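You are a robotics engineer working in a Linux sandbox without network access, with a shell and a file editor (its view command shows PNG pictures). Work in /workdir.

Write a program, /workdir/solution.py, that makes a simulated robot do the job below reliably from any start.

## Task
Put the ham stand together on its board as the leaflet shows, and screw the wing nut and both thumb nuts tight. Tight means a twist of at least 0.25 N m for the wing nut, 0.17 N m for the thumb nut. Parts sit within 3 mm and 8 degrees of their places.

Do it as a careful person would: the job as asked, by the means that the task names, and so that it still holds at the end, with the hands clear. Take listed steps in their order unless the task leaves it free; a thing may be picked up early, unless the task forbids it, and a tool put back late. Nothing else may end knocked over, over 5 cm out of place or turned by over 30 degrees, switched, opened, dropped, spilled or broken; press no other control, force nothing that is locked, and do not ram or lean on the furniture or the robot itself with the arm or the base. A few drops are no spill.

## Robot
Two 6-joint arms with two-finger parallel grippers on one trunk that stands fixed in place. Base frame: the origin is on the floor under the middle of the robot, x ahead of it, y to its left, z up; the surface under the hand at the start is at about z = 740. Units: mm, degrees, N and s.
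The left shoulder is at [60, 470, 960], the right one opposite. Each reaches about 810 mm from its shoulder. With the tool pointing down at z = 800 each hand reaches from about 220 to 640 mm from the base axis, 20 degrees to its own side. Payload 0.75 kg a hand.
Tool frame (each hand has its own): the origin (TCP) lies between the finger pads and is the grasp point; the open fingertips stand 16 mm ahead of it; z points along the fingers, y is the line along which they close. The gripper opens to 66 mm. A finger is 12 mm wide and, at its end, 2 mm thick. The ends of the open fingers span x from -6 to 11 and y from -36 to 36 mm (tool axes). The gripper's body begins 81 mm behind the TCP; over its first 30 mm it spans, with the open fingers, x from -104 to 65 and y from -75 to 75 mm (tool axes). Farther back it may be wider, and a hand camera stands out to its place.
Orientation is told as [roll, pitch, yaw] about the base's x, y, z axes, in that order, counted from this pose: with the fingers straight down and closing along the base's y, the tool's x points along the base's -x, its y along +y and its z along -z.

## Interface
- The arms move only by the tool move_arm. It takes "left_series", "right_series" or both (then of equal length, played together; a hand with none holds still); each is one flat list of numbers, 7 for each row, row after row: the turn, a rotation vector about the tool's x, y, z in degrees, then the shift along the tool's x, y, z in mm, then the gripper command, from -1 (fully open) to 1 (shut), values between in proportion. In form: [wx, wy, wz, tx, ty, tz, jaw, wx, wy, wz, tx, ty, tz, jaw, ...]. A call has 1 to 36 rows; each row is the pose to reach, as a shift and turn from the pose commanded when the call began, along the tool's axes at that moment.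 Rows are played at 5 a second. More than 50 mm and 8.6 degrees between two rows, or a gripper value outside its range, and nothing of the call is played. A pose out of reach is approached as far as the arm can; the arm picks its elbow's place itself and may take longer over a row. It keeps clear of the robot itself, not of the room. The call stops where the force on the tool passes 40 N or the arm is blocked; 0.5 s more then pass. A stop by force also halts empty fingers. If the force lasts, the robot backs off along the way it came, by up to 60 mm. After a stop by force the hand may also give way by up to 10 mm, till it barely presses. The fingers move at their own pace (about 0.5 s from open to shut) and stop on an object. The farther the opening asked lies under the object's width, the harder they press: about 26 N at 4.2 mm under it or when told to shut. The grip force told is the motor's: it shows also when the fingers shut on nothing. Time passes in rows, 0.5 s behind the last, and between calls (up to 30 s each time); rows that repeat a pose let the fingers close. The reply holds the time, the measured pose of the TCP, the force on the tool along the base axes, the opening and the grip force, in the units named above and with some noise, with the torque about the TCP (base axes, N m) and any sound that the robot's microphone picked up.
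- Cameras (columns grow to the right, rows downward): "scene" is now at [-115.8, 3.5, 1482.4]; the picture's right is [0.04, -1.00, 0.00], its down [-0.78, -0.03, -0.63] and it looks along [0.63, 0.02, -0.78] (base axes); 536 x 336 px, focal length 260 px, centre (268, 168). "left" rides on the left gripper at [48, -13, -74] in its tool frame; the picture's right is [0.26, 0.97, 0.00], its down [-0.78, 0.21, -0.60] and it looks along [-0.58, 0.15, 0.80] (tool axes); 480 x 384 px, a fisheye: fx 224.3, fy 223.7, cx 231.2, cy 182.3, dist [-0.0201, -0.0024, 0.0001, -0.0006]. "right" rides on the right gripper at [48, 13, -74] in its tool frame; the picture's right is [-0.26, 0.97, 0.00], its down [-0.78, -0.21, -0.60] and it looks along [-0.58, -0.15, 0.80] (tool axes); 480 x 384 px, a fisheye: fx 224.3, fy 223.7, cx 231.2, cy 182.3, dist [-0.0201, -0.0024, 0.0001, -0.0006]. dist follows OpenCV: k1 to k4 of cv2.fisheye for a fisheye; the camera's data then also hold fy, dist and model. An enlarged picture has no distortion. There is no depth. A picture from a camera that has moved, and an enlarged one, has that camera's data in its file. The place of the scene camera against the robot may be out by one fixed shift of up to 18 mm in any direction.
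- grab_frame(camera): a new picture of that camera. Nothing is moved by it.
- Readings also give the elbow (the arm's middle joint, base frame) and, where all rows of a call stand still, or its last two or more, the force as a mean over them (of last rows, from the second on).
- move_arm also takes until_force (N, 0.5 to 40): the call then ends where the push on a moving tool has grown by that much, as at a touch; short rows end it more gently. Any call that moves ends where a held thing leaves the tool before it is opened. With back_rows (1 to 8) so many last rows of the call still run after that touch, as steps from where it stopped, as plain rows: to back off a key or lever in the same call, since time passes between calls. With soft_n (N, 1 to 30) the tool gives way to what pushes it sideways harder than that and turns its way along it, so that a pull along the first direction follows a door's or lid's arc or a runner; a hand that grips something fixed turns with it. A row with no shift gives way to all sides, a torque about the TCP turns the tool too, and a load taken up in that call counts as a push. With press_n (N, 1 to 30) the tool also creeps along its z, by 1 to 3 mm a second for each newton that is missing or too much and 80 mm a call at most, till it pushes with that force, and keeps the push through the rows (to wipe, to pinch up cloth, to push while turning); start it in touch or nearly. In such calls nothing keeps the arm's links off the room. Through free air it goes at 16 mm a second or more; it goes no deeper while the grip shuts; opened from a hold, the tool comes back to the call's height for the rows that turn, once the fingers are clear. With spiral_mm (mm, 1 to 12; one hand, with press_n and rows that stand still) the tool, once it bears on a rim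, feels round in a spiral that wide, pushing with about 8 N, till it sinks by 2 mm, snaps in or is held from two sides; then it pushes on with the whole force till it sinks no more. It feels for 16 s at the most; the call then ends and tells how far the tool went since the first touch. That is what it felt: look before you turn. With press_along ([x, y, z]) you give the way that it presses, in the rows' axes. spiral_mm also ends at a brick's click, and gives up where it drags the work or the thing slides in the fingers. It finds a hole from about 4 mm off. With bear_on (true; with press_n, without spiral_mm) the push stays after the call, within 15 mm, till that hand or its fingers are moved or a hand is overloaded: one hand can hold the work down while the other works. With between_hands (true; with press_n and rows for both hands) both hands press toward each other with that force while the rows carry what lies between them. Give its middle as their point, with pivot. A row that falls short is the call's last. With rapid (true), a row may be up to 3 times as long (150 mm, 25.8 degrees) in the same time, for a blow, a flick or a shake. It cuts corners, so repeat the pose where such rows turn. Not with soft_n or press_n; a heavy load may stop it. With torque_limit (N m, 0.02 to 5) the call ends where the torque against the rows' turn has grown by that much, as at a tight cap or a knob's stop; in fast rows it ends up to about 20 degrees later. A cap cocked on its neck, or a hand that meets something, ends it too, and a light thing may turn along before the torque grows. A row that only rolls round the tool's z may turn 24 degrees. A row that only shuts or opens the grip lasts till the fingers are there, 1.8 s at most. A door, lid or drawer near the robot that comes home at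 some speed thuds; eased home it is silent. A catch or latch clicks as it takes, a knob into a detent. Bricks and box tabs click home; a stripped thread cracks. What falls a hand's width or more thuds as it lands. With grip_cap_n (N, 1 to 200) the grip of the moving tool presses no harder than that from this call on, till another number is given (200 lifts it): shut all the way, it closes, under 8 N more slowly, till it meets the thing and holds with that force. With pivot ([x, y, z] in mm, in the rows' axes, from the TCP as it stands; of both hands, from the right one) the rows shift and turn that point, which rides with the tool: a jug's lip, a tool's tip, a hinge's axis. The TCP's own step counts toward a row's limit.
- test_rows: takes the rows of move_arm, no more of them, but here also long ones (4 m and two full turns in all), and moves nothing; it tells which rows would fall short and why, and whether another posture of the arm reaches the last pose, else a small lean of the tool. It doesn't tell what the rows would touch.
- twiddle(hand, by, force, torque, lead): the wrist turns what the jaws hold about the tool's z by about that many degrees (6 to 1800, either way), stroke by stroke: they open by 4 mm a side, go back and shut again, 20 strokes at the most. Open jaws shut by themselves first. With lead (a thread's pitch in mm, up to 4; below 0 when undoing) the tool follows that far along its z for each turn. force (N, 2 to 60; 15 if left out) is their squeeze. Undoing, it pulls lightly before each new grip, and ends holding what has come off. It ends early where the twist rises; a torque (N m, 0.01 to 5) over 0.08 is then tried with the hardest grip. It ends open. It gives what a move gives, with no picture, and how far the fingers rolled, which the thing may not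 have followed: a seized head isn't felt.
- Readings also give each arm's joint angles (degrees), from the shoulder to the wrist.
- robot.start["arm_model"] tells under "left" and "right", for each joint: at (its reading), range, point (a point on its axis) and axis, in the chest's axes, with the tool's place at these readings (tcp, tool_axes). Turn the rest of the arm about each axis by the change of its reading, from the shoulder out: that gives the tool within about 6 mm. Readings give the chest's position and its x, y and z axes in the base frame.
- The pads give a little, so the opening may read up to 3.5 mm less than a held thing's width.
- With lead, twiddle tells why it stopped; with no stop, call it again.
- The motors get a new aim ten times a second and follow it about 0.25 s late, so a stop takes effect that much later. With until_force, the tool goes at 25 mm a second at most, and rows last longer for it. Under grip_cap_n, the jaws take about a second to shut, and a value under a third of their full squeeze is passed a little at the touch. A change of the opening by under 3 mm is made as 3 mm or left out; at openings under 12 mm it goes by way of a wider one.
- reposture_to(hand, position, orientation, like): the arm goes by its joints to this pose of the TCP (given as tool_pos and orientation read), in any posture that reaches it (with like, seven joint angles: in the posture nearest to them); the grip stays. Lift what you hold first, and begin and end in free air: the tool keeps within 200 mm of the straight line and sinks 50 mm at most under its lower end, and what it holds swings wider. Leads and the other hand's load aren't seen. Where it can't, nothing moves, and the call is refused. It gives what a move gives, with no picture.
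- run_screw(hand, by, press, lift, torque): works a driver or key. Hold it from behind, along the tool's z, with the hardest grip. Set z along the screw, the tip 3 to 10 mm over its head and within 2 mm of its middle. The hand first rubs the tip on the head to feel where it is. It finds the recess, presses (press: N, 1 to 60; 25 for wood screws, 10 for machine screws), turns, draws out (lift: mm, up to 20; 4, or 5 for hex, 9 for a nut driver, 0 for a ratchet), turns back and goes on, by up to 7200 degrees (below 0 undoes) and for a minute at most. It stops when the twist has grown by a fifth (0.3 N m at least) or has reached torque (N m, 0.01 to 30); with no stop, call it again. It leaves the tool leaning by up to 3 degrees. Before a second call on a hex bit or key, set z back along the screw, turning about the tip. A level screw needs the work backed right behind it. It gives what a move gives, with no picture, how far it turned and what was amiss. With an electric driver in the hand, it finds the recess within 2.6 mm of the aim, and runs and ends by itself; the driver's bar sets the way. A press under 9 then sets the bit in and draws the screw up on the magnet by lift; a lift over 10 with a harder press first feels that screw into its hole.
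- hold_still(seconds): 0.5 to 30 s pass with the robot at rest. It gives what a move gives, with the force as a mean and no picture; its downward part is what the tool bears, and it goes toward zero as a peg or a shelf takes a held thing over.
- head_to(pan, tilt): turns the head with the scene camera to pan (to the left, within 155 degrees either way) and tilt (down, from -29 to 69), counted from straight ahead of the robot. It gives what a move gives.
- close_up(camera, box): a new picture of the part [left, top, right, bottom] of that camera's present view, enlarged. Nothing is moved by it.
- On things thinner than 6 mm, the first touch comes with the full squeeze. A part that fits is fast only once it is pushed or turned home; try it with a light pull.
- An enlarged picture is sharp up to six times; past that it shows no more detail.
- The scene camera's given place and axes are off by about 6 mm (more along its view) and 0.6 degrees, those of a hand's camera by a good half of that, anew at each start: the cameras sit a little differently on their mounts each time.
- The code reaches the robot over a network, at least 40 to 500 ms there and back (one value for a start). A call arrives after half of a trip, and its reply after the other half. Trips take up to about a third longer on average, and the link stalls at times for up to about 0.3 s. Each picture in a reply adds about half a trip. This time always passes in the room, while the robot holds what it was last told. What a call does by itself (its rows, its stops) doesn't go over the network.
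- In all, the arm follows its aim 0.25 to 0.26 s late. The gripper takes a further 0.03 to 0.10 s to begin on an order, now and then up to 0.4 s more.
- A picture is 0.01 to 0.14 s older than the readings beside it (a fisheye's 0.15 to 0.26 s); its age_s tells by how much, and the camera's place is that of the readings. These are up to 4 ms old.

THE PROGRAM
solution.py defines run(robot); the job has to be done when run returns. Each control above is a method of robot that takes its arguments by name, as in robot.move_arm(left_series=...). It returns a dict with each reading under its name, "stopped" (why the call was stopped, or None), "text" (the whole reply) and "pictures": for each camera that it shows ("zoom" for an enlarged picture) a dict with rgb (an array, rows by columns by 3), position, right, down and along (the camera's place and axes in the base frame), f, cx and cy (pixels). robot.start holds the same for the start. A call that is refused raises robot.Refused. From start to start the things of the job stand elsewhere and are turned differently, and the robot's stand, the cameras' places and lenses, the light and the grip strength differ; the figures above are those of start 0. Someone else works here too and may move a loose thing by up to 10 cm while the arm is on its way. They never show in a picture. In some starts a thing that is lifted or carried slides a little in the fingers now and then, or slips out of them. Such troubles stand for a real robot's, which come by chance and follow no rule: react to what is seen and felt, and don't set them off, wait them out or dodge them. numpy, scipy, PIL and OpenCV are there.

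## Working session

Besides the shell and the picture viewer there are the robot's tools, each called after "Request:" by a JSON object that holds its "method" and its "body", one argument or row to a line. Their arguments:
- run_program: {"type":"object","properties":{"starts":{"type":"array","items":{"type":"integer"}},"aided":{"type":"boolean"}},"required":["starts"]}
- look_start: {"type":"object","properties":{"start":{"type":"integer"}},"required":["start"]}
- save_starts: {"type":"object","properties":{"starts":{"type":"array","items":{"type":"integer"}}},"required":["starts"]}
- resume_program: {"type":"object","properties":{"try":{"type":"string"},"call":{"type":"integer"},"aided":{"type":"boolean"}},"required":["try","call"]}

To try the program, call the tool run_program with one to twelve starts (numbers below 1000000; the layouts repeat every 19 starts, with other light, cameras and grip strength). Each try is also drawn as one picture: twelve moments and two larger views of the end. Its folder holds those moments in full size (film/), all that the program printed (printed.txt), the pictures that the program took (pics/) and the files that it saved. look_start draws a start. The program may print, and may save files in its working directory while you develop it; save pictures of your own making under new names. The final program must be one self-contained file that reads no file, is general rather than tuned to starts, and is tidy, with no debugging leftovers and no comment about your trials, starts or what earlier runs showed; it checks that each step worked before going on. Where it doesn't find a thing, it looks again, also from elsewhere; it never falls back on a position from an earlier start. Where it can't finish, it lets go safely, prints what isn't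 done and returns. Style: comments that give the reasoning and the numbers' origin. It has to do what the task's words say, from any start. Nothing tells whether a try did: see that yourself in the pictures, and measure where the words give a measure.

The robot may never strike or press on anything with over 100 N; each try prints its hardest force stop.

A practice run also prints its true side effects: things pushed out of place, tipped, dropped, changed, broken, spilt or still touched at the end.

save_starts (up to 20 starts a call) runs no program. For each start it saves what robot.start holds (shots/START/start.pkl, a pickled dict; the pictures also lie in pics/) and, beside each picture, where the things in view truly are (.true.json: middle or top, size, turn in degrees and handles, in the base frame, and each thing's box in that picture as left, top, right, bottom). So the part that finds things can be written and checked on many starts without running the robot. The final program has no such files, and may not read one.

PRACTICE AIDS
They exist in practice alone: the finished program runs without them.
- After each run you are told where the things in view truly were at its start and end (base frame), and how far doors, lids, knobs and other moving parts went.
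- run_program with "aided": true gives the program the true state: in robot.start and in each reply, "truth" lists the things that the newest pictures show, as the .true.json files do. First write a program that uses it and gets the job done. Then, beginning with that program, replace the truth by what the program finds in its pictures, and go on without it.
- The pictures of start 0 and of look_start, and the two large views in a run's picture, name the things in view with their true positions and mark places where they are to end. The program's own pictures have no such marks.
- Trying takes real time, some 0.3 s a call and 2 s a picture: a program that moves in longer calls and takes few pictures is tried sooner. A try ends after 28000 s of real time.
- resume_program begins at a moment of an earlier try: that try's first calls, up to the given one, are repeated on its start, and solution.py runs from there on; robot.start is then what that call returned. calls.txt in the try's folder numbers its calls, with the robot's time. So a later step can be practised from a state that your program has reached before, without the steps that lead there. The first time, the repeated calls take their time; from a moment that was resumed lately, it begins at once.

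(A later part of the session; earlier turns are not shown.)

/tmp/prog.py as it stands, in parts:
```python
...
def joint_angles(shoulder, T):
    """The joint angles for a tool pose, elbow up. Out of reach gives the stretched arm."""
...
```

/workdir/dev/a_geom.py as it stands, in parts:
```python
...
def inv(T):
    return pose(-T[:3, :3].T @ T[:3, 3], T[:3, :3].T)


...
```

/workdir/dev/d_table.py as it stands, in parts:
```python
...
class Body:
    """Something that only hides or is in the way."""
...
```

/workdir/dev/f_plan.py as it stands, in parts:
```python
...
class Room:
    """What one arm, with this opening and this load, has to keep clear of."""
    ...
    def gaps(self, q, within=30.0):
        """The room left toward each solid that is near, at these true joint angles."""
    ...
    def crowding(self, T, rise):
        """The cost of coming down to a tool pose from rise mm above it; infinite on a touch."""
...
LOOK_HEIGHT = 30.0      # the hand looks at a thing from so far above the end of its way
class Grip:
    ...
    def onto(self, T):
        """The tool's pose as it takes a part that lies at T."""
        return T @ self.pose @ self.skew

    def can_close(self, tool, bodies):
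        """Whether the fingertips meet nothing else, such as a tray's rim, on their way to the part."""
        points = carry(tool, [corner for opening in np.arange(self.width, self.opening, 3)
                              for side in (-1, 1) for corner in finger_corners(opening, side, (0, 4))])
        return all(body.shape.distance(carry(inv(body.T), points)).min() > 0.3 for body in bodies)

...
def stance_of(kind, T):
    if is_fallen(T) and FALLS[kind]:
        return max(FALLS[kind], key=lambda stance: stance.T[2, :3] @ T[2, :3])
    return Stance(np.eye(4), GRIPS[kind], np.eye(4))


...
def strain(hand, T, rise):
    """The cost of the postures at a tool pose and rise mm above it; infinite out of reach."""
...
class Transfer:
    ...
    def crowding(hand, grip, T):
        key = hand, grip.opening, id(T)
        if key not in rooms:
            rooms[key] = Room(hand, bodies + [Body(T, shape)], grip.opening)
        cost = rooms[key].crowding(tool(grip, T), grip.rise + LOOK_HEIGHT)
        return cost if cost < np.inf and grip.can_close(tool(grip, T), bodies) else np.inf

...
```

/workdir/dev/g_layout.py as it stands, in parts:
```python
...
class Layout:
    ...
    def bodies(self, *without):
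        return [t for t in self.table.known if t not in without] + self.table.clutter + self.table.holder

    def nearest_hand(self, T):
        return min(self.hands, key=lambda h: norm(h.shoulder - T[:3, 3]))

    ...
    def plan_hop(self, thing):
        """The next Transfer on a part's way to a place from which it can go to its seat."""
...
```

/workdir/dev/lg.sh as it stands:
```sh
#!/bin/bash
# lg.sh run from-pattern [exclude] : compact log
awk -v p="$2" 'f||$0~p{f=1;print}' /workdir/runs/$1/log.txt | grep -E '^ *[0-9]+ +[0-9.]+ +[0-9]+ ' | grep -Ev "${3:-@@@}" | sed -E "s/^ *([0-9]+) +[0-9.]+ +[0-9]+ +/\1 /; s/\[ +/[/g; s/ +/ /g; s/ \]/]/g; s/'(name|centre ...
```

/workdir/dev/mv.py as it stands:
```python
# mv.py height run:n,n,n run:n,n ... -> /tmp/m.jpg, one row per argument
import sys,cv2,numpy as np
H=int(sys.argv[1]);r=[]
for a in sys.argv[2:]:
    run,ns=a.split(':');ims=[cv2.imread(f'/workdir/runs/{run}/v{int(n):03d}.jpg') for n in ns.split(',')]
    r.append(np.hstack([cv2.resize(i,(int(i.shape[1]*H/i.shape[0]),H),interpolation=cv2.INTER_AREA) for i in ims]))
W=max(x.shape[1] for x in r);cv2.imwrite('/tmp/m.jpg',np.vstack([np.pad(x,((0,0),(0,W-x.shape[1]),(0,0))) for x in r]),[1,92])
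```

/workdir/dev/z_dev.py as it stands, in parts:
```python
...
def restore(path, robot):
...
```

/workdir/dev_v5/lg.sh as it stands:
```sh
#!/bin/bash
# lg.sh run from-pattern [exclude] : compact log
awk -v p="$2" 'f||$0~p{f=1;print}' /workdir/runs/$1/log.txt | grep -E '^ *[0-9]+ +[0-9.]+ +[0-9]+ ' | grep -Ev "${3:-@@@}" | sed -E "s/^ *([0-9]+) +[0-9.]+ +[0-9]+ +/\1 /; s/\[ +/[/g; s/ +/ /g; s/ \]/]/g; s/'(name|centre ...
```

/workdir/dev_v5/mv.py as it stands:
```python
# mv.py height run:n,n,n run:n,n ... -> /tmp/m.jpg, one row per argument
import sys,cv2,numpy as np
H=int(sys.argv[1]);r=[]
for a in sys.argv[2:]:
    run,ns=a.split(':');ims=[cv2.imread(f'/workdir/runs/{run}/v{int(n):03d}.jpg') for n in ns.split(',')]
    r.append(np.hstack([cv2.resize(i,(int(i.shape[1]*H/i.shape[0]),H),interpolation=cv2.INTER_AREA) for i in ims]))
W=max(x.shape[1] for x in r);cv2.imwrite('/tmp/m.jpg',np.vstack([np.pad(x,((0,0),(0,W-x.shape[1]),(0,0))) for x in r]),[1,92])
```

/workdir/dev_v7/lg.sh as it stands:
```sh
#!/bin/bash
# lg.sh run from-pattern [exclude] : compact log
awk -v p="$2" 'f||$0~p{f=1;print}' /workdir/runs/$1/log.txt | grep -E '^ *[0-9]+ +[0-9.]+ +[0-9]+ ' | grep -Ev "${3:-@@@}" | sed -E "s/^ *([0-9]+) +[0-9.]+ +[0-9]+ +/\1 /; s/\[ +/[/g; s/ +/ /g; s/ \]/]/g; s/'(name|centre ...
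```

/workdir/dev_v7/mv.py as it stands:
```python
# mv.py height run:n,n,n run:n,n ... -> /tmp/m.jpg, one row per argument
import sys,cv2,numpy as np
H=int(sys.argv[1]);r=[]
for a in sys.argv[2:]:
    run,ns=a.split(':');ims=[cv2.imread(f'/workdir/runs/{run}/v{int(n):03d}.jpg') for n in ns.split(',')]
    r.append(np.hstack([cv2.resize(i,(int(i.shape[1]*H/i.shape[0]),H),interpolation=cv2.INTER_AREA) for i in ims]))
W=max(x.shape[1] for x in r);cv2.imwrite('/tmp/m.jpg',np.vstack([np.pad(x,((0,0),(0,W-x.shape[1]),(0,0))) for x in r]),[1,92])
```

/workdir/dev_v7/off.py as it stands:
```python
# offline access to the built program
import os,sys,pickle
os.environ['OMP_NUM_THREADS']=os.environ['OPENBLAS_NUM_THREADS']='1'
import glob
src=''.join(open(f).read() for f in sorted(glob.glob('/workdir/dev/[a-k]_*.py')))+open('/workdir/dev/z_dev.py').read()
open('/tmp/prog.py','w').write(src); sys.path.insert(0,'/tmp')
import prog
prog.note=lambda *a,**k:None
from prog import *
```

Request:
{"method": "run_program", "body": {
  "starts": [0,2,3,4,5,6,8,9,10,11,13,15],
  "aided": true
}}

```text
start 0: the program ran to its end; ended at 471 s after 320 calls; force stops 0; side effects: none; picture: runs/036_start0/film.png
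truly, at the start (base frame, mm): ham stand board middle [524.0, -22.0, 844.0], turned -89.0 degrees; hip cradle middle [501.0, -389.0, 765.0], turned -91.0 degrees; drip dish middle [522.0, 312.0, 756.0], turned 92.0 degrees; dark upright middle [480.0, 446.0, 822.0], turned 76.0 degrees; stand arm middle [414.0, 368.0, 756.0], turned -86.0 degrees; hoof yoke middle [493.0, -315.0, 800.0], turned -90.0 degrees; clamp bar middle [318.0, -270.0, 746.0], turned -117.0 degrees; wing nut middle [489.0, 383.0, 756.0], turned 114.0 degrees; thumb nut middle [338.0, -369.0, 746.0], turned 136.0 degrees; thumb nut middle [486.0, -464.0, 752.0], turned -86.0 degrees; yoke tray middle [468.0, -390.0, 753.0], turned -90.0 degrees; upright tray middle [465.0, 362.0, 746.0], turned -86.0 degrees
truly, at the end (base frame, mm): ham stand board middle [342.0, 4.0, 844.0], turned -88.0 degrees; hip cradle middle [500.0, -390.0, 765.0], turned -90.0 degrees; drip dish middle [522.0, 312.0, 756.0], turned 92.0 degrees; dark upright middle [480.0, 446.0, 822.0], turned 76.0 degrees; stand arm middle [414.0, 368.0, 756.0], turned -86.0 degrees; hoof yoke middle [503.0, -115.0, 792.0], turned -92.0 degrees; clamp bar middle [418.0, -446.0, 752.0], turned 135.0 degrees; wing nut middle [489.0, 383.0, 756.0], turned 114.0 degrees; thumb nut middle [338.0, -369.0, 746.0], turned 136.0 degrees; thumb nut middle [484.0, -470.0, 752.0], turned -81.0 degrees; bundle of envelopes middle [310.0, 850.0, 807.0], turned 80.0 degrees
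end 320 calls 464.20 s 916 real

start 2: the program ran to its end; ended at 426 s after 316 calls; force stops 0; side effects: none; picture: runs/036_start2/film.png
truly, at the start (base frame, mm): ham stand board middle [517.0, -24.0, 844.0], turned -89.0 degrees; hip cradle middle [516.0, -437.0, 765.0], turned -32.0 degrees; drip dish middle [499.0, 278.0, 756.0], turned -173.0 degrees; dark upright middle [518.0, 430.0, 822.0], turned -90.0 degrees; stand arm middle [418.0, 370.0, 756.0], turned -90.0 degrees; hoof yoke middle [493.0, -305.0, 800.0], turned -90.0 degrees; clamp bar middle [323.0, -434.0, 746.0], turned -90.0 degrees; wing nut middle [582.0, 337.0, 753.0], turned 174.0 degrees; thumb nut middle [590.0, -276.0, 746.0], turned -178.0 degrees; thumb nut middle [396.0, -473.0, 752.0], turned -117.0 degrees; upright tray middle [468.0, 360.0, 746.0], turned -90.0 degrees; yoke tray middle [468.0, -380.0, 753.0], turned -90.0 degrees
truly, at the end (base frame, mm): ham stand board middle [345.0, 4.0, 844.0], turned -88.0 degrees; hip cradle middle [515.0, -437.0, 765.0], turned -31.0 degrees; drip dish middle [499.0, 278.0, 756.0], turned -173.0 degrees; dark upright middle [518.0, 430.0, 822.0], turned -90.0 degrees; stand arm middle [418.0, 370.0, 756.0], turned -90.0 degrees; hoof yoke middle [506.0, -119.0, 792.0], turned -88.0 degrees; clamp bar middle [322.0, -431.0, 746.0], turned -89.0 degrees; wing nut middle [582.0, 337.0, 753.0], turned 174.0 degrees; thumb nut middle [578.0, -277.0, 746.0], turned -178.0 degrees; thumb nut middle [395.0, -474.0, 752.0], turned -117.0 degrees; bundle of envelopes middle [310.0, 850.0, 807.0], turned 80.0 degrees
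end 316 calls 420.00 s 840 real

start 3: the program ran to its end; ended at 479 s after 351 calls; force stops 0; side effects: none; picture: runs/036_start3/film.png
truly, at the start (base frame, mm): ham stand board middle [512.0, -5.0, 844.0], turned -92.0 degrees; hip cradle middle [522.0, -425.0, 765.0], turned -77.0 degrees; drip dish middle [478.0, 288.0, 756.0], turned -89.0 degrees; dark upright middle [488.0, 391.0, 822.0], turned -80.0 degrees; stand arm middle [382.0, 372.0, 756.0], turned -89.0 degrees; hoof yoke middle [485.0, -306.0, 800.0], turned -77.0 degrees; clamp bar middle [317.0, -282.0, 746.0], turned -98.0 degrees; wing nut middle [433.0, 358.0, 756.0], turned 116.0 degrees; thumb nut middle [313.0, -427.0, 746.0], turned -16.0 degrees; thumb nut middle [445.0, -452.0, 752.0], turned 87.0 degrees; upright tray middle [432.0, 362.0, 746.0], turned -89.0 degrees
truly, at the end (base frame, mm): ham stand board middle [342.0, 6.0, 844.0], turned -88.0 degrees; hip cradle middle [521.0, -426.0, 765.0], turned -77.0 degrees; drip dish middle [478.0, 288.0, 756.0], turned -89.0 degrees; dark upright middle [488.0, 391.0, 822.0], turned -80.0 degrees; stand arm middle [382.0, 372.0, 756.0], turned -89.0 degrees; hoof yoke middle [584.0, -162.0, 792.0], turned -175.0 degrees; clamp bar middle [433.0, -495.0, 758.0], turned -179.0 degrees; wing nut middle [433.0, 358.0, 756.0], turned 116.0 degrees; thumb nut middle [313.0, -427.0, 746.0], turned -16.0 degrees; thumb nut middle [427.0, -463.0, 752.0], turned 88.0 degrees; bundle of envelopes middle [310.0, 850.0, 807.0], turned 80.0 degrees; upright tray middle [432.0, 362.0, 746.0], turned -89.0 degrees
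end 351 calls 473.60 s 882 real

start 4: the program ran to its end; ended at 503 s after 386 calls; force stops 0; side effects: none; picture: runs/036_start4/film.png
truly, at the start (base frame, mm): ham stand board middle [467.0, 96.0, 844.0], turned -94.0 degrees; hip cradle middle [548.0, -285.0, 759.0], turned 89.0 degrees; drip dish middle [463.0, 385.0, 756.0], turned -90.0 degrees; dark upright middle [468.0, 530.0, 822.0], turned -90.0 degrees; stand arm middle [368.0, 470.0, 756.0], turned -90.0 degrees; hoof yoke middle [430.0, -196.0, 800.0], turned -92.0 degrees; clamp bar middle [374.0, -252.0, 752.0], turned -174.0 degrees; wing nut middle [425.0, 453.0, 756.0], turned 156.0 degrees; thumb nut middle [420.0, -319.0, 752.0], turned 22.0 degrees; thumb nut middle [337.0, -357.0, 752.0], turned -92.0 degrees; upright tray middle [418.0, 460.0, 746.0], turned -90.0 degrees; yoke tray middle [402.0, -270.0, 753.0], turned -92.0 degrees; ham stand leaflet middle [731.0, 13.0, 873.0], turned -102.0 degrees
truly, at the end (base frame, mm): ham stand board middle [309.0, 91.0, 844.0], turned -90.0 degrees; hip cradle middle [548.0, -285.0, 759.0], turned 89.0 degrees; drip dish middle [463.0, 385.0, 756.0], turned -90.0 degrees; dark upright middle [468.0, 530.0, 822.0], turned -90.0 degrees; stand arm middle [368.0, 470.0, 756.0], turned -90.0 degrees; hoof yoke middle [441.0, -131.0, 758.0], turned 89.0 degrees; clamp bar middle [433.0, -411.0, 754.0], turned 38.0 degrees; wing nut middle [425.0, 453.0, 756.0], turned 156.0 degrees; thumb nut middle [419.0, -320.0, 752.0], turned 23.0 degrees; thumb nut middle [331.0, -345.0, 752.0], turned -92.0 degrees; upright tray middle [418.0, 460.0, 746.0], turned -90.0 degrees
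end 386 calls 491.60 s 919 real

start 5: the program ran to its end; ended at 643 s after 403 calls; force stops 0; side effects: none; picture: runs/036_start5/film.png
truly, at the start (base frame, mm): ham stand board middle [508.0, 93.0, 844.0], turned -83.0 degrees; hip cradle middle [597.0, -285.0, 759.0], turned -73.0 degrees; drip dish middle [495.0, 385.0, 756.0], turned -90.0 degrees; dark upright middle [472.0, 543.0, 822.0], turned -58.0 degrees; stand arm middle [401.0, 471.0, 756.0], turned -90.0 degrees; hoof yoke middle [493.0, -205.0, 800.0], turned -90.0 degrees; clamp bar middle [325.0, -156.0, 746.0], turned 24.0 degrees; wing nut middle [382.0, 366.0, 756.0], turned -10.0 degrees; thumb nut middle [341.0, -286.0, 746.0], turned 72.0 degrees; thumb nut middle [512.0, -380.0, 752.0], turned -103.0 degrees; upright tray middle [451.0, 461.0, 746.0], turned -90.0 degrees; yoke tray middle [468.0, -280.0, 753.0], turned -90.0 degrees
truly, at the end (base frame, mm): ham stand board middle [359.0, 78.0, 844.0], turned -90.0 degrees; hip cradle middle [597.0, -285.0, 759.0], turned -73.0 degrees; drip dish middle [495.0, 385.0, 756.0], turned -90.0 degrees; dark upright middle [472.0, 543.0, 822.0], turned -58.0 degrees; stand arm middle [401.0, 471.0, 756.0], turned -90.0 degrees; hoof yoke middle [490.0, -110.0, 750.0], turned 95.0 degrees; clamp bar middle [416.0, -364.0, 756.0], turned 80.0 degrees; wing nut middle [382.0, 366.0, 756.0], turned -10.0 degrees; thumb nut middle [341.0, -286.0, 746.0], turned 72.0 degrees; thumb nut middle [492.0, -318.0, 752.0], turned -103.0 degrees; upright tray middle [451.0, 461.0, 746.0], turned -90.0 degrees
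NO TOPPLE thumb nut the thumb nut is out of sight
end 403 calls 626.70 s 1040 real

start 6: the program ran to its end; ended at 397 s after 285 calls; force stops 0; side effects: none; picture: runs/036_start6/film.png
truly, at the start (base frame, mm): ham stand board middle [415.0, 85.0, 844.0], turned -94.0 degrees; hip cradle middle [388.0, -338.0, 765.0], turned -91.0 degrees; drip dish middle [401.0, 390.0, 756.0], turned -88.0 degrees; dark upright middle [369.0, 538.0, 822.0], turned 46.0 degrees; stand arm middle [303.0, 471.0, 756.0], turned -88.0 degrees; hoof yoke middle [380.0, -213.0, 800.0], turned -91.0 degrees; clamp bar middle [499.0, -215.0, 746.0], turned -101.0 degrees; wing nut middle [385.0, 473.0, 756.0], turned 18.0 degrees; thumb nut middle [291.0, -322.0, 752.0], turned -91.0 degrees; thumb nut middle [274.0, -373.0, 752.0], turned -64.0 degrees; yoke tray middle [354.0, -288.0, 753.0], turned -91.0 degrees; ham stand leaflet middle [626.0, 88.0, 873.0], turned -87.0 degrees; upright tray middle [354.0, 463.0, 746.0], turned -88.0 degrees
truly, at the end (base frame, mm): ham stand board middle [315.0, 74.0, 844.0], turned -89.0 degrees; hip cradle middle [387.0, -339.0, 765.0], turned -91.0 degrees; drip dish middle [401.0, 390.0, 756.0], turned -88.0 degrees; dark upright middle [369.0, 538.0, 822.0], turned 46.0 degrees; stand arm middle [303.0, 471.0, 756.0], turned -88.0 degrees; hoof yoke middle [515.0, -398.0, 792.0], turned -85.0 degrees; clamp bar middle [545.0, -167.0, 746.0], turned 172.0 degrees; wing nut middle [385.0, 473.0, 756.0], turned 18.0 degrees; thumb nut middle [290.0, -323.0, 752.0], turned -91.0 degrees; thumb nut middle [274.0, -385.0, 752.0], turned -68.0 degrees; upright tray middle [354.0, 463.0, 746.0], turned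 -88.0 degrees
NO TOPPLE clamp bar 'NoneType' object has no attribute 'hand'
end 285 calls 385.40 s 768 real

start 8: the program ran to its end; ended at 609 s after 326 calls; force stops 0; side effects: none; picture: runs/036_start8/film.png
truly, at the start (base frame, mm): ham stand board middle [458.0, 40.0, 844.0], turned -90.0 degrees; hip cradle middle [453.0, -380.0, 765.0], turned -90.0 degrees; drip dish middle [446.0, 327.0, 756.0], turned -102.0 degrees; dark upright middle [493.0, 419.0, 822.0], turned 85.0 degrees; stand arm middle [381.0, 440.0, 756.0], turned 71.0 degrees; hoof yoke middle [443.0, -255.0, 800.0], turned -90.0 degrees; clamp bar middle [309.0, -192.0, 746.0], turned -128.0 degrees; wing nut middle [524.0, 307.0, 750.0], turned 169.0 degrees; thumb nut middle [302.0, -338.0, 746.0], turned 19.0 degrees; thumb nut middle [325.0, -463.0, 746.0], turned 171.0 degrees; upright tray middle [418.0, 410.0, 746.0], turned -102.0 degrees; yoke tray middle [418.0, -330.0, 753.0], turned -90.0 degrees
truly, at the end (base frame, mm): ham stand board middle [350.0, 34.0, 844.0], turned -82.0 degrees; hip cradle middle [452.0, -380.0, 765.0], turned -89.0 degrees; drip dish middle [446.0, 327.0, 756.0], turned -102.0 degrees; dark upright middle [493.0, 419.0, 822.0], turned 85.0 degrees; stand arm middle [381.0, 440.0, 756.0], turned 71.0 degrees; hoof yoke middle [470.0, -196.0, 769.0], turned -89.0 degrees; clamp bar middle [393.0, -492.0, 746.0], turned -32.0 degrees; wing nut middle [524.0, 307.0, 750.0], turned 169.0 degrees; thumb nut middle [290.0, -342.0, 746.0], turned 18.0 degrees; thumb nut middle [325.0, -464.0, 746.0], turned 171.0 degrees; upright tray middle [418.0, 410.0, 746.0], turned -102.0 degrees; bundle of envelopes middle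 [260.0, 900.0, 807.0], turned 80.0 degrees
truly, parts that move: right hall console drawer slides from 0 (shut) to 125 (open) mm: 0 at the start, 0 to 0 on the way, 0 at the end
NO TOPPLE clamp bar something is in the way
end 326 calls 587.30 s 1219 real

start 9: the program ran to its end; ended at 638 s after 422 calls; force stops 0; side effects: none; picture: runs/036_start9/film.png
truly, at the start (base frame, mm): ham stand board middle [515.0, -20.0, 844.0], turned -93.0 degrees; hip cradle middle [502.0, -431.0, 765.0], turned -89.0 degrees; drip dish middle [513.0, 285.0, 756.0], turned -90.0 degrees; dark upright middle [518.0, 430.0, 822.0], turned -90.0 degrees; stand arm middle [418.0, 370.0, 756.0], turned -90.0 degrees; hoof yoke middle [490.0, -306.0, 800.0], turned -89.0 degrees; clamp bar middle [397.0, -333.0, 752.0], turned -89.0 degrees; wing nut middle [518.0, 355.0, 756.0], turned -90.0 degrees; thumb nut middle [320.0, -351.0, 746.0], turned 177.0 degrees; thumb nut middle [406.0, -472.0, 752.0], turned -89.0 degrees; upright tray middle [468.0, 360.0, 746.0], turned -90.0 degrees; yoke tray middle [466.0, -381.0, 753.0], turned -89.0 degrees
truly, at the end (base frame, mm): ham stand board middle [357.0, 9.0, 844.0], turned -89.0 degrees; hip cradle middle [501.0, -431.0, 765.0], turned -89.0 degrees; drip dish middle [513.0, 285.0, 756.0], turned -90.0 degrees; dark upright middle [518.0, 430.0, 822.0], turned -90.0 degrees; stand arm middle [418.0, 370.0, 756.0], turned -90.0 degrees; hoof yoke middle [611.0, -228.0, 792.0], turned -176.0 degrees; clamp bar middle [426.0, -331.0, 752.0], turned 89.0 degrees; wing nut middle [518.0, 355.0, 756.0], turned -90.0 degrees; thumb nut middle [320.0, -351.0, 746.0], turned 177.0 degrees;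 thumb nut middle [404.0, -473.0, 752.0], turned -88.0 degrees; bundle of envelopes middle [310.0, 850.0, 807.0], turned 80.0 degrees
end 422 calls 630.60 s 1181 real

start 10: the program ran to its end; ended at 522 s after 334 calls; force stops 0; side effects: none; picture: runs/036_start10/film.png
truly, at the start (base frame, mm): ham stand board middle [455.0, -22.0, 844.0], turned -91.0 degrees; hip cradle middle [453.0, -430.0, 765.0], turned -90.0 degrees; drip dish middle [463.0, 285.0, 756.0], turned -90.0 degrees; dark upright middle [468.0, 430.0, 822.0], turned -90.0 degrees; stand arm middle [368.0, 370.0, 756.0], turned -90.0 degrees; hoof yoke middle [443.0, -305.0, 800.0], turned -90.0 degrees; clamp bar middle [274.0, -290.0, 746.0], turned 52.0 degrees; wing nut middle [426.0, 364.0, 756.0], turned -46.0 degrees; thumb nut middle [532.0, -428.0, 746.0], turned -129.0 degrees; thumb nut middle [374.0, -448.0, 752.0], turned -108.0 degrees; upright tray middle [418.0, 360.0, 746.0], turned -90.0 degrees; yoke tray middle [418.0, -380.0, 753.0], turned -90.0 degrees; ham stand leaflet middle [702.0, -17.0, 873.0], turned -96.0 degrees
truly, at the end (base frame, mm): ham stand board middle [315.0, 3.0, 844.0], turned -86.0 degrees; hip cradle middle [452.0, -431.0, 765.0], turned -90.0 degrees; drip dish middle [463.0, 285.0, 756.0], turned -90.0 degrees; dark upright middle [468.0, 430.0, 822.0], turned -90.0 degrees; stand arm middle [368.0, 370.0, 756.0], turned -90.0 degrees; hoof yoke middle [460.0, -557.0, 792.0], turned -84.0 degrees; clamp bar middle [389.0, -330.0, 752.0], turned -86.0 degrees; wing nut middle [426.0, 364.0, 756.0], turned -46.0 degrees; thumb nut middle [532.0, -428.0, 746.0], turned -129.0 degrees; thumb nut middle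 [396.0, -450.0, 752.0], turned -117.0 degrees; bundle of envelopes middle [260.0, 850.0, 807.0], turned 80.0 degrees; yoke tray middle [417.0, -381.0, 753.0], turned -90.0 degrees; upright tray middle [418.0, 360.0, 746.0], turned -90.0 degrees
end 334 calls 512.40 s 930 real

start 11: the program ran to its end; ended at 381 s after 272 calls; force stops 0; side effects: none; picture: runs/036_start11/film.png
truly, at the start (base frame, mm): ham stand board middle [459.0, -3.0, 844.0], turned -93.0 degrees; hip cradle middle [471.0, -415.0, 765.0], turned -127.0 degrees; drip dish middle [463.0, 285.0, 756.0], turned -90.0 degrees; dark upright middle [468.0, 430.0, 822.0], turned -90.0 degrees; stand arm middle [368.0, 370.0, 756.0], turned -90.0 degrees; hoof yoke middle [443.0, -305.0, 800.0], turned -90.0 degrees; clamp bar middle [362.0, -353.0, 752.0], turned -72.0 degrees; wing nut middle [410.0, 424.0, 756.0], turned 92.0 degrees; thumb nut middle [274.0, -258.0, 746.0], turned -158.0 degrees; thumb nut middle [356.0, -470.0, 752.0], turned -90.0 degrees; upright tray middle [418.0, 360.0, 746.0], turned -90.0 degrees; ham stand leaflet middle [714.0, -15.0, 873.0], turned -90.0 degrees; yoke tray middle [418.0, -380.0, 753.0], turned -90.0 degrees
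truly, at the end (base frame, mm): ham stand board middle [318.0, 10.0, 844.0], turned -88.0 degrees; hip cradle middle [471.0, -415.0, 765.0], turned -127.0 degrees; drip dish middle [463.0, 285.0, 756.0], turned -90.0 degrees; dark upright middle [468.0, 430.0, 822.0], turned -90.0 degrees; stand arm middle [368.0, 370.0, 756.0], turned -90.0 degrees; hoof yoke middle [443.0, -305.0, 800.0], turned -89.0 degrees; clamp bar middle [382.0, -368.0, 752.0], turned -178.0 degrees; wing nut middle [410.0, 424.0, 756.0], turned 92.0 degrees; thumb nut middle [274.0, -258.0, 746.0], turned -158.0 degrees; thumb nut middle [347.0, -455.0, 752.0], turned -90.0 degrees; bundle of envelopes middle [260.0, 850.0, 807.0], turned 80.0 degrees; yoke tray middle [418.0, -380.0, 753.0], turned -90.0 degrees; upright tray middle [418.0, 360.0, 746.0], turned -90.0 degrees
NO TOPPLE yoke the yoke is out of sight
end 272 calls 372.60 s 715 real

start 13: the program ran to its end; ended at 356 s after 282 calls; force stops 0; side effects: none; picture: runs/036_start13/film.png
truly, at the start (base frame, mm): ham stand board middle [463.0, -48.0, 844.0], turned -90.0 degrees; hip cradle middle [466.0, -448.0, 765.0], turned 13.0 degrees; drip dish middle [463.0, 235.0, 756.0], turned -90.0 degrees; dark upright middle [468.0, 380.0, 822.0], turned -90.0 degrees; stand arm middle [375.0, 300.0, 756.0], turned 89.0 degrees; hoof yoke middle [449.0, -357.0, 800.0], turned -91.0 degrees; clamp bar middle [364.0, -427.0, 752.0], turned -63.0 degrees; wing nut middle [446.0, 291.0, 756.0], turned -165.0 degrees; thumb nut middle [275.0, -298.0, 746.0], turned 142.0 degrees; thumb nut middle [359.0, -520.0, 752.0], turned -91.0 degrees; upright tray middle [418.0, 310.0, 746.0], turned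 -90.0 degrees; yoke tray middle [423.0, -431.0, 753.0], turned -91.0 degrees
truly, at the end (base frame, mm): ham stand board middle [284.0, -45.0, 844.0], turned -90.0 degrees; hip cradle middle [466.0, -448.0, 765.0], turned 13.0 degrees; drip dish middle [463.0, 235.0, 756.0], turned -90.0 degrees; dark upright middle [468.0, 380.0, 822.0], turned -90.0 degrees; stand arm middle [375.0, 300.0, 756.0], turned 89.0 degrees; hoof yoke middle [449.0, -357.0, 800.0], turned -89.0 degrees; clamp bar middle [318.0, -471.0, 757.0], turned 26.0 degrees; wing nut middle [446.0, 291.0, 756.0], turned -165.0 degrees; thumb nut middle [342.0, -587.0, 746.0], turned 52.0 degrees; thumb nut middle [365.0, -526.0, 752.0], turned -91.0 degrees; bundle of envelopes middle [260.0, 800.0, 807.0], turned 80.0 degrees; snake plant middle [490.0, 830.0, 1050.0], turned 0.0 degrees; yoke tray middle [423.0, -432.0, 753.0], turned -91.0 degrees; trinket dish middle [50.0, 820.0, 812.0], turned 0.0 degrees; right hall console drawer middle [346.0, 770.0, 712.0], slid to 0.0 (shut 0.0, open 125.0)
truly, parts that move: right hall console drawer slides from 0 (shut) to 125 (open) mm: 0 at the start, 0 to 0 on the way, 0 at the end
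end 282 calls 349.00 s 728 real

start 15: the program ran to its end; ended at 655 s after 345 calls; force stops 0; side effects: none; picture: runs/036_start15/film.png
truly, at the start (base frame, mm): ham stand board middle [504.0, 35.0, 844.0], turned -95.0 degrees; hip cradle middle [515.0, -353.0, 765.0], turned -57.0 degrees; drip dish middle [504.0, 337.0, 756.0], turned -88.0 degrees; dark upright middle [504.0, 482.0, 822.0], turned -88.0 degrees; stand arm middle [406.0, 419.0, 756.0], turned -88.0 degrees; hoof yoke middle [493.0, -255.0, 800.0], turned -90.0 degrees; clamp bar middle [326.0, -336.0, 746.0], turned -77.0 degrees; wing nut middle [494.0, 409.0, 756.0], turned -34.0 degrees; thumb nut middle [388.0, -228.0, 752.0], turned -148.0 degrees; thumb nut middle [459.0, -464.0, 746.0], turned -175.0 degrees; yoke tray middle [468.0, -330.0, 753.0], turned -90.0 degrees; upright tray middle [456.0, 410.0, 746.0], turned -88.0 degrees
truly, at the end (base frame, mm): ham stand board middle [362.0, 45.0, 844.0], turned -86.0 degrees; hip cradle middle [514.0, -354.0, 765.0], turned -57.0 degrees; drip dish middle [504.0, 337.0, 756.0], turned -88.0 degrees; dark upright middle [504.0, 482.0, 822.0], turned -88.0 degrees; stand arm middle [406.0, 419.0, 756.0], turned -88.0 degrees; hoof yoke middle [345.0, -494.0, 792.0], turned -85.0 degrees; clamp bar middle [343.0, -414.0, 754.0], turned 152.0 degrees; wing nut middle [494.0, 409.0, 756.0], turned -34.0 degrees; thumb nut middle [342.0, -233.0, 746.0], turned -64.0 degrees; upright tray middle [456.0, 410.0, 746.0], turned -88.0 degrees
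NO TOPPLE clamp bar the clamp bar is out of sight
end 345 calls 654.00 s 986 real
```

```bash
cd /workdir; for s in 0 2 3 4 5 6 8 9 10 11 13 15; do echo == $s; W=600 dev/lg.sh 036_start$s '^ ' | grep RESULT | sed -E 's/\. / /g; s/\.\]/]/g; s/something is in the way/way/g; s/RESULT //; s/, /,/g' | cut -c1-420; done
```

```text
== 0
199 yoke z True true ([491,-245,754],96,103) | search | seen [487 -247 754] 102 | righted 24 | again END ([503,-115,792],-92,0)
245 clamp bar z 34 true ([391,-460,756],63,7) | seen [387 -462 752] 7 END ([391,-460,756],63,7)
283 clamp bar z 16 true ([418,-446,752],135,0) | seen [412 -446 752] 3 END ([418,-446,752],135,0)
320 thumb nut z True true ([484,-470,752],-81,0) | seen [477 -471 752] 0 END ([484,-470,752],-81,0)
== 2
190 yoke z True true ([502,-265,763],89,113) | search | seen [505 -261 761] 113 | righted 24 | again END ([506,-119,792],-88,0)
233 clamp bar z None true ([322,-433,746],-89,0) | seen [326 -430 746] 1 END ([322,-433,746],-89,0)
277 clamp bar z None true ([322,-431,746],-89,0) | seen [325 -428 746] 1 END ([322,-431,746],-89,0)
316 thumb nut z True true ([578,-277,746],-178,0) | seen [582 -272 746] 0 END ([578,-277,746],-178,0)
== 3
227 yoke z True true ([473,-240,758],93,107) | seen [485 -246 743] 106 | T:no plan | true ([473,-240,758],93,107) | seen [473 -241 758] 106 | righted 24 | again END ([584,-162,792],-175,0)
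275 clamp bar z None true ([357,-555,746],178,0) | seen [355 -554 746] 0 END ([357,-555,746],178,0)
312 clamp bar z 34 true ([433,-495,758],-179,0) | seen [436 -499 752] 0 END ([433,-495,758],-179,0)
351 thumb nut z True true ([427,-463,752],88,0) | seen [426 -463 752] 0 END ([427,-463,752],88,0)
== 4
264 yoke z True true ([441,-131,758],89,107) | seen [442 -133 753] 106 | T:no plan | true ([441,-131,758],89,107) | seen [440 -132 756] 106 | T:no plan | true ([441,-131,758],89,107) | seen [440 -132 757] 106 | T:no plan | true ([441,-131,758],89,107) | seen [440 -132 757] 106 | T:no plan | true ([441,-131,758],89,107) | seen [439 -132 757] 106 | T:no plan END ([441,-131,758],89,107)
310 clamp bar z 22 true ([443,-369,752],-175,0) | seen [440 -367 752] 0 END ([443,-369,752],-175,0)
349 clamp bar z 22 true ([433,-411,754],38,12) | seen [435 -414 746] 11 END ([433,-411,754],38,12)
386 thumb nut z True true ([331,-345,752],-92,0) | seen [328 -345 752] 0 END ([331,-345,752],-92,0)
== 5
282 yoke z True true ([490,-110,750],95,99) | seen [495 -106 747] 101 | T:no plan | true ([490,-110,750],95,99) | seen [494 -106 748] 100 | T:no plan | true ([490,-110,750],95,99) | seen [494 -106 748] 100 | T:no plan | true ([490,-110,750],95,99) | seen [493 -106 749] 99 | T:no plan | true ([490,-110,750],95,99) | seen [494 -106 748] 99 | T:no plan END ([490,-110,750],95,99)
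328 clamp bar z 16 true ([408,-340,755],-156,4) | seen [416 -337 752] 3 END ([408,-340,755],-156,4)
376 clamp bar z 22 true ([416,-364,756],80,4) | seen [424 -360 752] 5 END ([416,-364,756],80,4)
403 thumb nut z None true ([492,-318,752],-103,0) | seen [498 -312 752] 0 END ([492,-318,752],-103,0)
== 6
176 yoke z True true ([394,-148,768],20,95) | seen [394 -145 771] 95 | righted 24 | again END ([515,-398,792],-85,0)
215 clamp bar z 40 true ([545,-167,746],172,0) | seen [549 -162 746] 0 END ([545,-167,746],172,0)
238 clamp bar z None true ([545,-167,746],172,0) | seen [549 -162 746] 1 END ([545,-167,746],172,0)
285 thumb nut z True true ([274,-385,752],-68,0) | seen [279 -383 752] 0 END ([274,-385,752],-68,0)
== 8
186 yoke z True true ([470,-196,769],-89,71) | search | seen [537 459 793] 5 END ([470,-196,769],-89,71)
239 clamp bar z 28 true ([405,-468,754],-41,12) | seen [406 -478 746] 8 END ([405,-468,754],-41,12)
281 clamp bar z None true ([393,-492,746],-32,0) | seen [385 -494 744] 13 END ([393,-492,746],-32,0)
326 thumb nut z True true ([290,-342,746],18,0) | seen [286 -344 746] 0 END ([290,-342,746],18,0)
== 9
272 yoke z True true ([501,-205,747],87,93) | search | seen [501 -202 744] 92 | T:no plan | true ([501,-205,747],87,93) | seen [502 -201 745] 92 | T:way | true ([502,-205,747],87,93) | seen [507 -202 741] 95 | T:no plan | true ([502,-205,747],87,93) | seen [503 -201 746] 94 | righted 24 | again END ([611,-228,792],-176,0)
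313 clamp bar z 22 true ([423,-337,752],88,0) | seen [426 -333 752] 0 END ([423,-337,752],88,0)
383 clamp bar z 22 true ([392,-337,756],88,90) | seen [397 -335 751] 89 | righted 12 END ([426,-331,752],89,180)
422 thumb nut z True true ([404,-473,752],-88,0) | seen [407 -469 752] 0 END ([404,-473,752],-88,0)
== 10
195 yoke z True true ([441,-231,769],-88,73) | seen [461 -237 749] 76 | righted 24 | again END ([460,-557,792],-84,0)
232 clamp bar z 46 true ([317,-536,746],-58,180) | seen [317 -533 746] 5 END ([317,-536,746],-58,180)
297 clamp bar z 34 true ([327,-520,750],177,90) | seen [330 -521 745] 88 | righted 0 END ([388,-330,752],-86,180)
334 thumb nut z True true ([396,-450,752],-117,0) | seen [397 -448 752] 0 END ([396,-450,752],-117,0)
== 11
125 yoke z None true ([443,-305,800],-89,0) | seen [445 -304 799] 0 END ([443,-305,800],-89,0)
169 clamp bar z 34 true ([339,-365,756],15,5) | seen [345 -366 752] 5 END ([339,-365,756],15,5)
233 clamp bar z 28 true ([402,-517,750],1,90) | seen [409 -519 745] 88 | righted 0 END ([382,-368,752],-178,0)
272 thumb nut z True true ([347,-455,752],-90,0) | seen [351 -452 752] 0 END ([347,-455,752],-90,0)
== 13
159 yoke z True true ([449,-357,800],-89,0) | seen [461 -354 799] 0 END ([449,-357,800],-89,0)
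207 clamp bar z 28 true ([347,-429,756],-29,5) | seen [362 -429 752] 5 END ([347,-429,756],-29,5)
245 clamp bar z 34 true ([318,-471,757],26,14) | seen [333 -472 752] 12 END ([318,-471,757],26,14)
282 thumb nut z True true ([365,-526,752],-91,0) | seen [378 -523 752] 0 END ([365,-526,752],-91,0)
== 15
212 yoke z True true ([454,-195,768],-162,96) | seen [465 -204 748] 101 | T:no plan | true ([454,-195,768],-162,96) | seen [453 -199 765] 97 | righted 24 | again END ([345,-494,792],-85,0)
239 clamp bar z None true ([296,-276,746],-78,0) | seen [290 -276 746] 0 END ([296,-276,746],-78,0)
277 clamp bar z 34 true ([343,-414,754],153,10) | seen [340 -419 746] 10 END ([343,-414,754],153,10)
345 thumb nut z True true ([386,-245,758],-151,90) | seen [381 -246 759] 90 | righted 0 END ([342,-233,746],-64,0)
```

```bash
cd /workdir; cat dev/t31.py | head -20; ls runs/036_start4/ck_f* runs/036_start5/ck_f*; W=140 dev/lg.sh 036_start11 'dragged' 'in hand|TRUTH|checkpoint|scene' | head -14; W=140 dev/lg.sh 036_start8 'fetch yoke' 'in hand|TRUTH|checkpoint|board:|tray:|arm:|dish:|cradle:|bar:|thumb nut:|upright:|wing nut:' | awk '/RESULT yoke/{print;exit} {print}' | tail -42
```

```text
from off import *
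import json
from PIL import Image
def pic(f):
    d=json.load(open(f)); d['rgb']=np.array(Image.open(f[:-4]+'png').convert('RGB')); return d
def survey(run):
    fs=sorted(glob.glob(f'/workdir/runs/{run}/pics/0*.json'))
    z=[f for f in fs if 'zoom' in f][:6]; w=[f for f in fs if 'scene' in f and f<z[0]][-1]
    return stitch(pic(w),[pic(f) for f in z])
if __name__=='__main__':
  np.set_printoptions(precision=2,suppress=True,linewidth=200)
  for d in sorted(glob.glob('/workdir/runs/03[23]_start*')):
    run=d.split('/')[-1]; job=restore(d+'/ck_s1.pkl',None); tb=job.table
    v=View(survey(run),job.eyes.camera); tints=tb.tints(v); out=[]
    for t in (tb.dish,):
        c=sample(tints,v.project(carry(t.T,t.kind.probes)))
        like=np.exp(-0.5*(((c-t.kind.tint)/t.kind.tint_spread)**2).sum(1))
        out+=[t.name,np.median(c,0),like]
    print(run,*out)
runs/036_start4/ck_f133.pkl
runs/036_start4/ck_f159.pkl
runs/036_start4/ck_f185.pkl
runs/036_start4/ck_f211.pkl
runs/036_start4/ck_f237.pkl
runs/036_start4/ck_f308.pkl
runs/036_start4/ck_f347.pkl
runs/036_start4/ck_f384.pkl
runs/036_start5/ck_f151.pkl
runs/036_start5/ck_f177.pkl
runs/036_start5/ck_f203.pkl
runs/036_start5/ck_f229.pkl
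runs/036_start5/ck_f255.pkl
runs/036_start5/ck_f326.pkl
runs/036_start5/ck_f374.pkl
runs/036_start5/ck_f401.pkl
94 dragged [317.23 12.34 740.] -87.77
94 fetch yoke right lean 30 w 11 cost 1.80 [445. -303. 748.] to [445. -303. 748.]
94 travel right [411. -298. 903.] via 0 18
96 v50 right 0.59 yoke:270:0.59 moved [0.84 0.48]
96 v51 right 0.63 yoke:255:0.63 moved [9.28 4.63]
97 arrive right [0.8 -0.7 -0.8] 0.32 2.90
98 v52 right 0.60 yoke:275:0.60 moved [0.68 0.16]
98 v53 right 0.61 yoke:276:0.61 moved [0.82 0.34]
99 arrive right [0.4 -0.1 -0.4] 0.29 3.10
100 v54 right 0.53 yoke:104:0.53 moved [0.78 0.1]
100 v55 right 0.47 yoke:88:0.47 moved [7.03 2.08]
100 NO TOPPLE yoke the yoke is out of sight
103 travel right [250. -560. 1100.] via 0 18
122 find yoke 0.79 6
121 grasp yoke miss [-0.6 -0.8 -0.85] 0.75
122 width 10.10 of 11 33.00
124 v55 right 0.84 yoke:59:0.84 moved [1.59 1.8]
130 travel right [250. -560. 1100.] via 0 18
149 find yoke 0.60 40
150 v67 scene 0.57 yoke:107:0.57 moved [2.35 1.71]
150 find yoke 0.57 40
151 v68 scene 0.58 yoke:109:0.58 moved [1.04 0.08]
151 find yoke 0.51 40
152 v69 scene 0.54 yoke:114:0.54 moved [0.99 0.92]
152 find yoke 0.50 40
153 v70 scene 0.37 yoke:123:0.37 moved [1.23 0.87]
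153 find yoke 0.49 40
154 v71 scene 0.36 yoke:95:0.36 moved [0.67 0.39]
154 found yoke False [442. -253. 812.]
155 travel right [458. -331. 914.] via 0 18
157 travel right [295. -313. 921.] via 0 18
159 travel right [470. -143. 914.] via 0 18
161 find yoke 0.49 40
162 v72 right 0.37 yoke:165:0.37 moved [0.19 0.3]
162 travel right [300. -110. 921.] via 0 18
164 travel right [496. -513. 921.] via 0 18
166 find yoke 0.54 40
167 v73 right 0.49 yoke:154:0.49 moved [0.89 1.09]
167 find yoke 0.50 40
168 v74 right 0.52 yoke:149:0.52 moved [0.55 0.57]
168 find yoke 0.50 40
169 v75 right 0.28 yoke:112:0.28 moved [0.73 0.91]
169 find yoke 0.49 40
170 v76 right 0.55 yoke:109:0.55 moved [0.6 1.19]
170 travel right [285. -513. 921.] via 0 18
172 travel right [250. -560. 1100.] via 0 18
173 travel left [470. 143. 913.] via 0 18
175 travel left [291. 124. 997.] via 0 18
177 travel left [501. 314. 921.] via 0 18
179 travel left [294. 314. 921.] via 0 18
181 travel left [494. 513. 921.] via 0 18
183 find yoke 0.49 40
184 v77 left 0.81 yoke:92:0.81 moved [0.67 0.83]
184 searched yoke [533. 460. 742.]
184 travel left [250. 560. 1100.] via 0 18
186 RESULT yoke z True true ([470, -196, 769], -89, 71) | search | seen [537. 459. 793.] 5 END ([470, -196, 769], -89, 71)
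```

```bash
cd /workdir; python3 dev/mv.py 380 036_start11:50,52,54 036_start8:67,68,77
```

```text
(no output)
```

View /tmp/m.jpg

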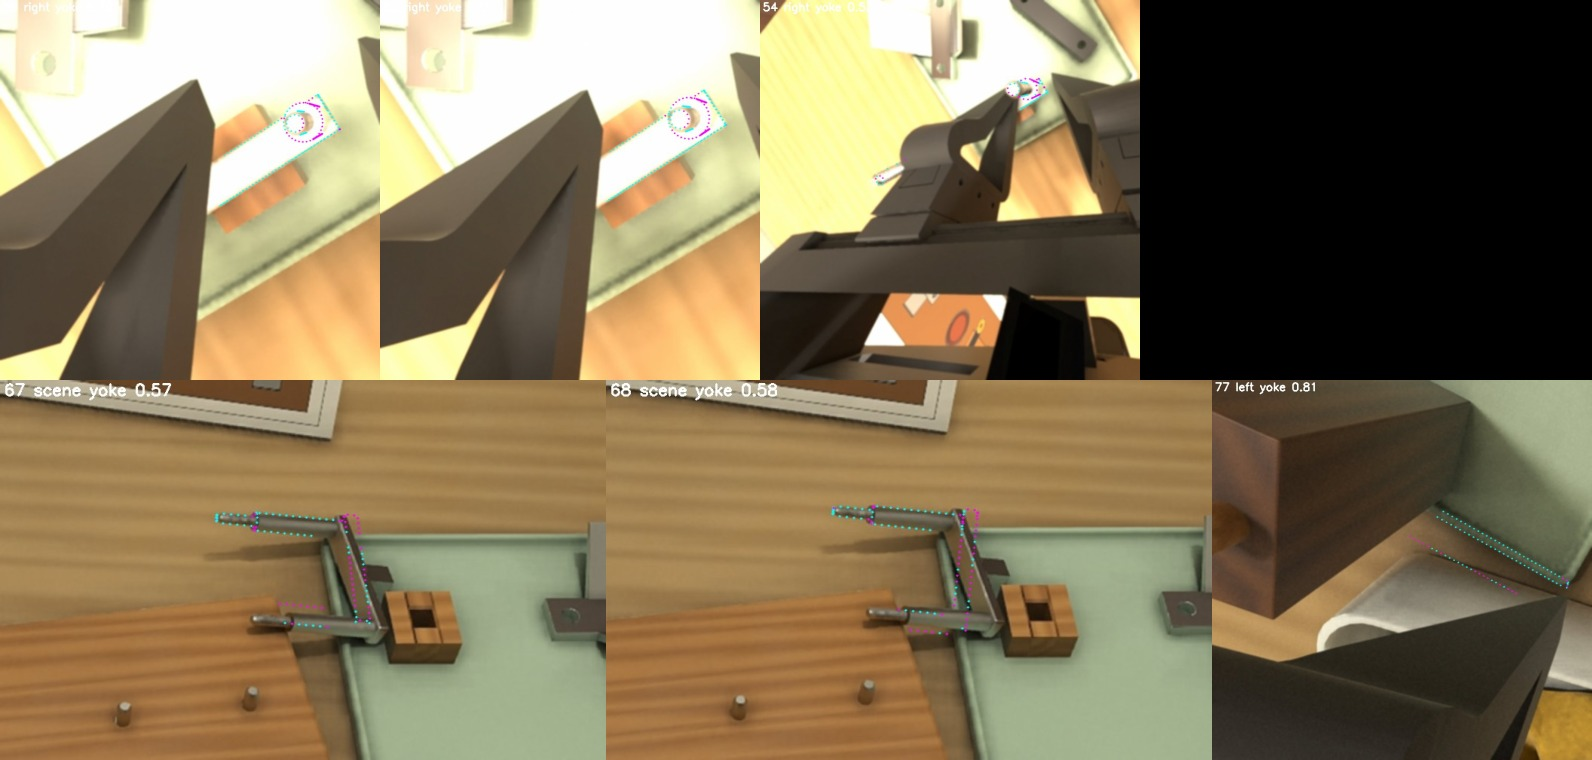

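```bash
cd /workdir/dev; cat off.py; cat > t35.py <<'EOF'
from off import *
import time
np.set_printoptions(precision=1,suppress=True,linewidth=200)
for f in sys.argv[1:]:
    job=restore('/workdir/runs/'+f,None); L=job.layout; y=job.table.yoke; h=L.nearest_hand(y.T)
    st=stance_of(y.kind,y.T); bodies=L.bodies(y); print(f,y.T[:3,3],y.T[:3,2])
    for g in st.grips:
        T=g.onto(y.T); s=strain(h,T,g.rise+LOOK_HEIGHT)
        r=Room(h,bodies+[Body(y.T,y.shape)],g.opening)
        if s<np.inf: print(g.lean,g.opening,T[:3,2],round(s,1),round(r.crowding(T,g.rise+LOOK_HEIGHT),1),g.can_close(T,bodies),r.gaps(joint_angles(h.shoulder,T),15).min().round(1), 'up:', (inv(y.T)@T)[:3,2])
    t0=time.time(); print(L.plan_hop(y), time.time()-t0)
EOF
python3 t35.py 036_start4/ck_f237.pkl 036_start5/ck_f255.pkl | awk 'NR<45'
```

```text
# offline access to the built program
import os,sys,pickle
os.environ['OMP_NUM_THREADS']=os.environ['OPENBLAS_NUM_THREADS']='1'
import glob
src=''.join(open(f).read() for f in sorted(glob.glob('/workdir/dev/[a-k]_*.py')))+open('/workdir/dev/z_dev.py').read()
open('/tmp/prog.py','w').write(src); sys.path.insert(0,'/tmp')
import prog
prog.note=lambda *a,**k:None
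from prog import *
036_start4/ck_f237.pkl [ 438.4 -180.7  770.6] [ 0.   1.  -0.3]
0 30 [ 0.  -0.2 -1. ] 0.4 inf True -0.0 up: [ 1. -0.  0.]
12 30 [-0.  -0.4 -0.9] 1.2 inf True -0.1 up: [ 1.  -0.  -0.2]
-12 30 [ 0. -0. -1.] 0.0 inf True -0.1 up: [ 1.  -0.   0.2]
-24 30 [ 0.   0.2 -1. ] 0.0 2.9 True 2.5 up: [ 0.9 -0.   0.4]
-34 30 [ 0.   0.3 -0.9] 0.0 3.3 True 2.8 up: [ 0.8 -0.   0.6]
-44 30 [ 0.   0.5 -0.9] 0.1 4.9 True 1.0 up: [ 0.7 -0.   0.7]
0 30 [ 0.  -0.2 -1. ] 0.2 inf True -0.1 up: [ 1. -0.  0.]
12 30 [ 0. -0. -1.] 0.0 inf True -0.1 up: [ 1.  -0.   0.2]
-12 30 [-0.  -0.4 -0.9] 1.0 inf True -0.0 up: [ 1.  -0.  -0.2]
24 30 [ 0.   0.2 -1. ] 0.0 3.5 True 1.9 up: [ 0.9 -0.   0.4]
34 30 [ 0.   0.3 -0.9] 0.0 4.5 True 1.4 up: [ 0.8 -0.   0.6]
44 30 [ 0.   0.5 -0.9] 0.1 inf True -0.8 up: [ 0.7 -0.   0.7]
0 30 [ 0.  -0.2 -1. ] 1.4 1.6 True 5.6 up: [ 1. -0.  0.]
-12 30 [ 0. -0. -1.] 0.7 1.5 True 6.3 up: [ 1.  -0.   0.2]
-24 30 [ 0.   0.2 -1. ] 0.2 1.6 True 5.9 up: [ 0.9 -0.   0.4]
-34 30 [ 0.   0.3 -0.9] 0.0 2.1 True 3.3 up: [ 0.8 -0.   0.6]
-44 30 [ 0.   0.5 -0.9] 0.0 3.9 True 1.0 up: [ 0.7 -0.   0.7]
0 30 [ 0.  -0.2 -1. ] 1.3 1.5 True 6.3 up: [ 1. -0.  0.]
12 30 [ 0. -0. -1.] 0.6 1.6 True 6.2 up: [ 1.  -0.   0.2]
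24 30 [ 0.   0.2 -1. ] 0.1 1.9 True 4.4 up: [ 0.9 -0.   0.4]
34 30 [ 0.   0.3 -0.9] 0.0 3.4 True 1.4 up: [ 0.8 -0.   0.6]
44 30 [ 0.   0.5 -0.9] 0.0 inf True -0.8 up: [ 0.7 -0.   0.7]
0 19 [ 0.  -0.2 -1. ] 0.4 3.0 True 3.3 up: [ 1. -0.  0.]
12 19 [-0.  -0.4 -0.9] 1.2 3.1 True 2.3 up: [ 1.  -0.  -0.2]
-12 19 [ 0. -0. -1.] 0.0 2.4 True 4.3 up: [ 1.  -0.   0.2]
-24 19 [ 0.   0.2 -1. ] 0.0 2.7 True 3.8 up: [ 0.9 -0.   0.4]
-34 19 [ 0.   0.3 -0.9] 0.0 3.1 True 3.3 up: [ 0.8 -0.   0.6]
-44 19 [ 0.   0.5 -0.9] 0.1 4.8 True 1.0 up: [ 0.7 -0.   0.7]
0 19 [ 0.  -0.2 -1. ] 0.2 2.8 True 3.7 up: [ 1. -0.  0.]
12 19 [ 0. -0. -1.] 0.0 2.4 True 4.3 up: [ 1.  -0.   0.2]
-12 19 [-0.  -0.4 -0.9] 1.0 3.1 True 2.4 up: [ 1.  -0.  -0.2]
24 19 [ 0.   0.2 -1. ] 0.0 3.0 True 3.8 up: [ 0.9 -0.   0.4]
34 19 [ 0.   0.3 -0.9] 0.0 4.4 True 1.4 up: [ 0.8 -0.   0.6]
44 19 [ 0.   0.5 -0.9] 0.1 inf True -0.8 up: [ 0.7 -0.   0.7]
0 19 [ 0.  -0.2 -1. ] 1.4 2.1 True 4.2 up: [ 1. -0.  0.]
-12 19 [ 0. -0. -1.] 0.7 2.1 True 4.3 up: [ 1.  -0.   0.2]
-24 19 [ 0.   0.2 -1. ] 0.2 2.2 True 3.8 up: [ 0.9 -0.   0.4]
-34 19 [ 0.   0.3 -0.9] 0.0 2.7 True 3.3 up: [ 0.8 -0.   0.6]
-44 19 [ 0.   0.5 -0.9] 0.0 4.5 True 1.0 up: [ 0.7 -0.   0.7]
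0 19 [ 0.  -0.2 -1. ] 1.3 2.1 True 4.2 up: [ 1. -0.  0.]
12 19 [ 0. -0. -1.] 0.6 2.1 True 4.3 up: [ 1.  -0.   0.2]
24 19 [ 0.   0.2 -1. ] 0.1 2.5 True 3.8 up: [ 0.9 -0.   0.4]
34 19 [ 0.   0.3 -0.9] 0.0 4.0 True 1.4 up: [ 0.8 -0.   0.6]
```

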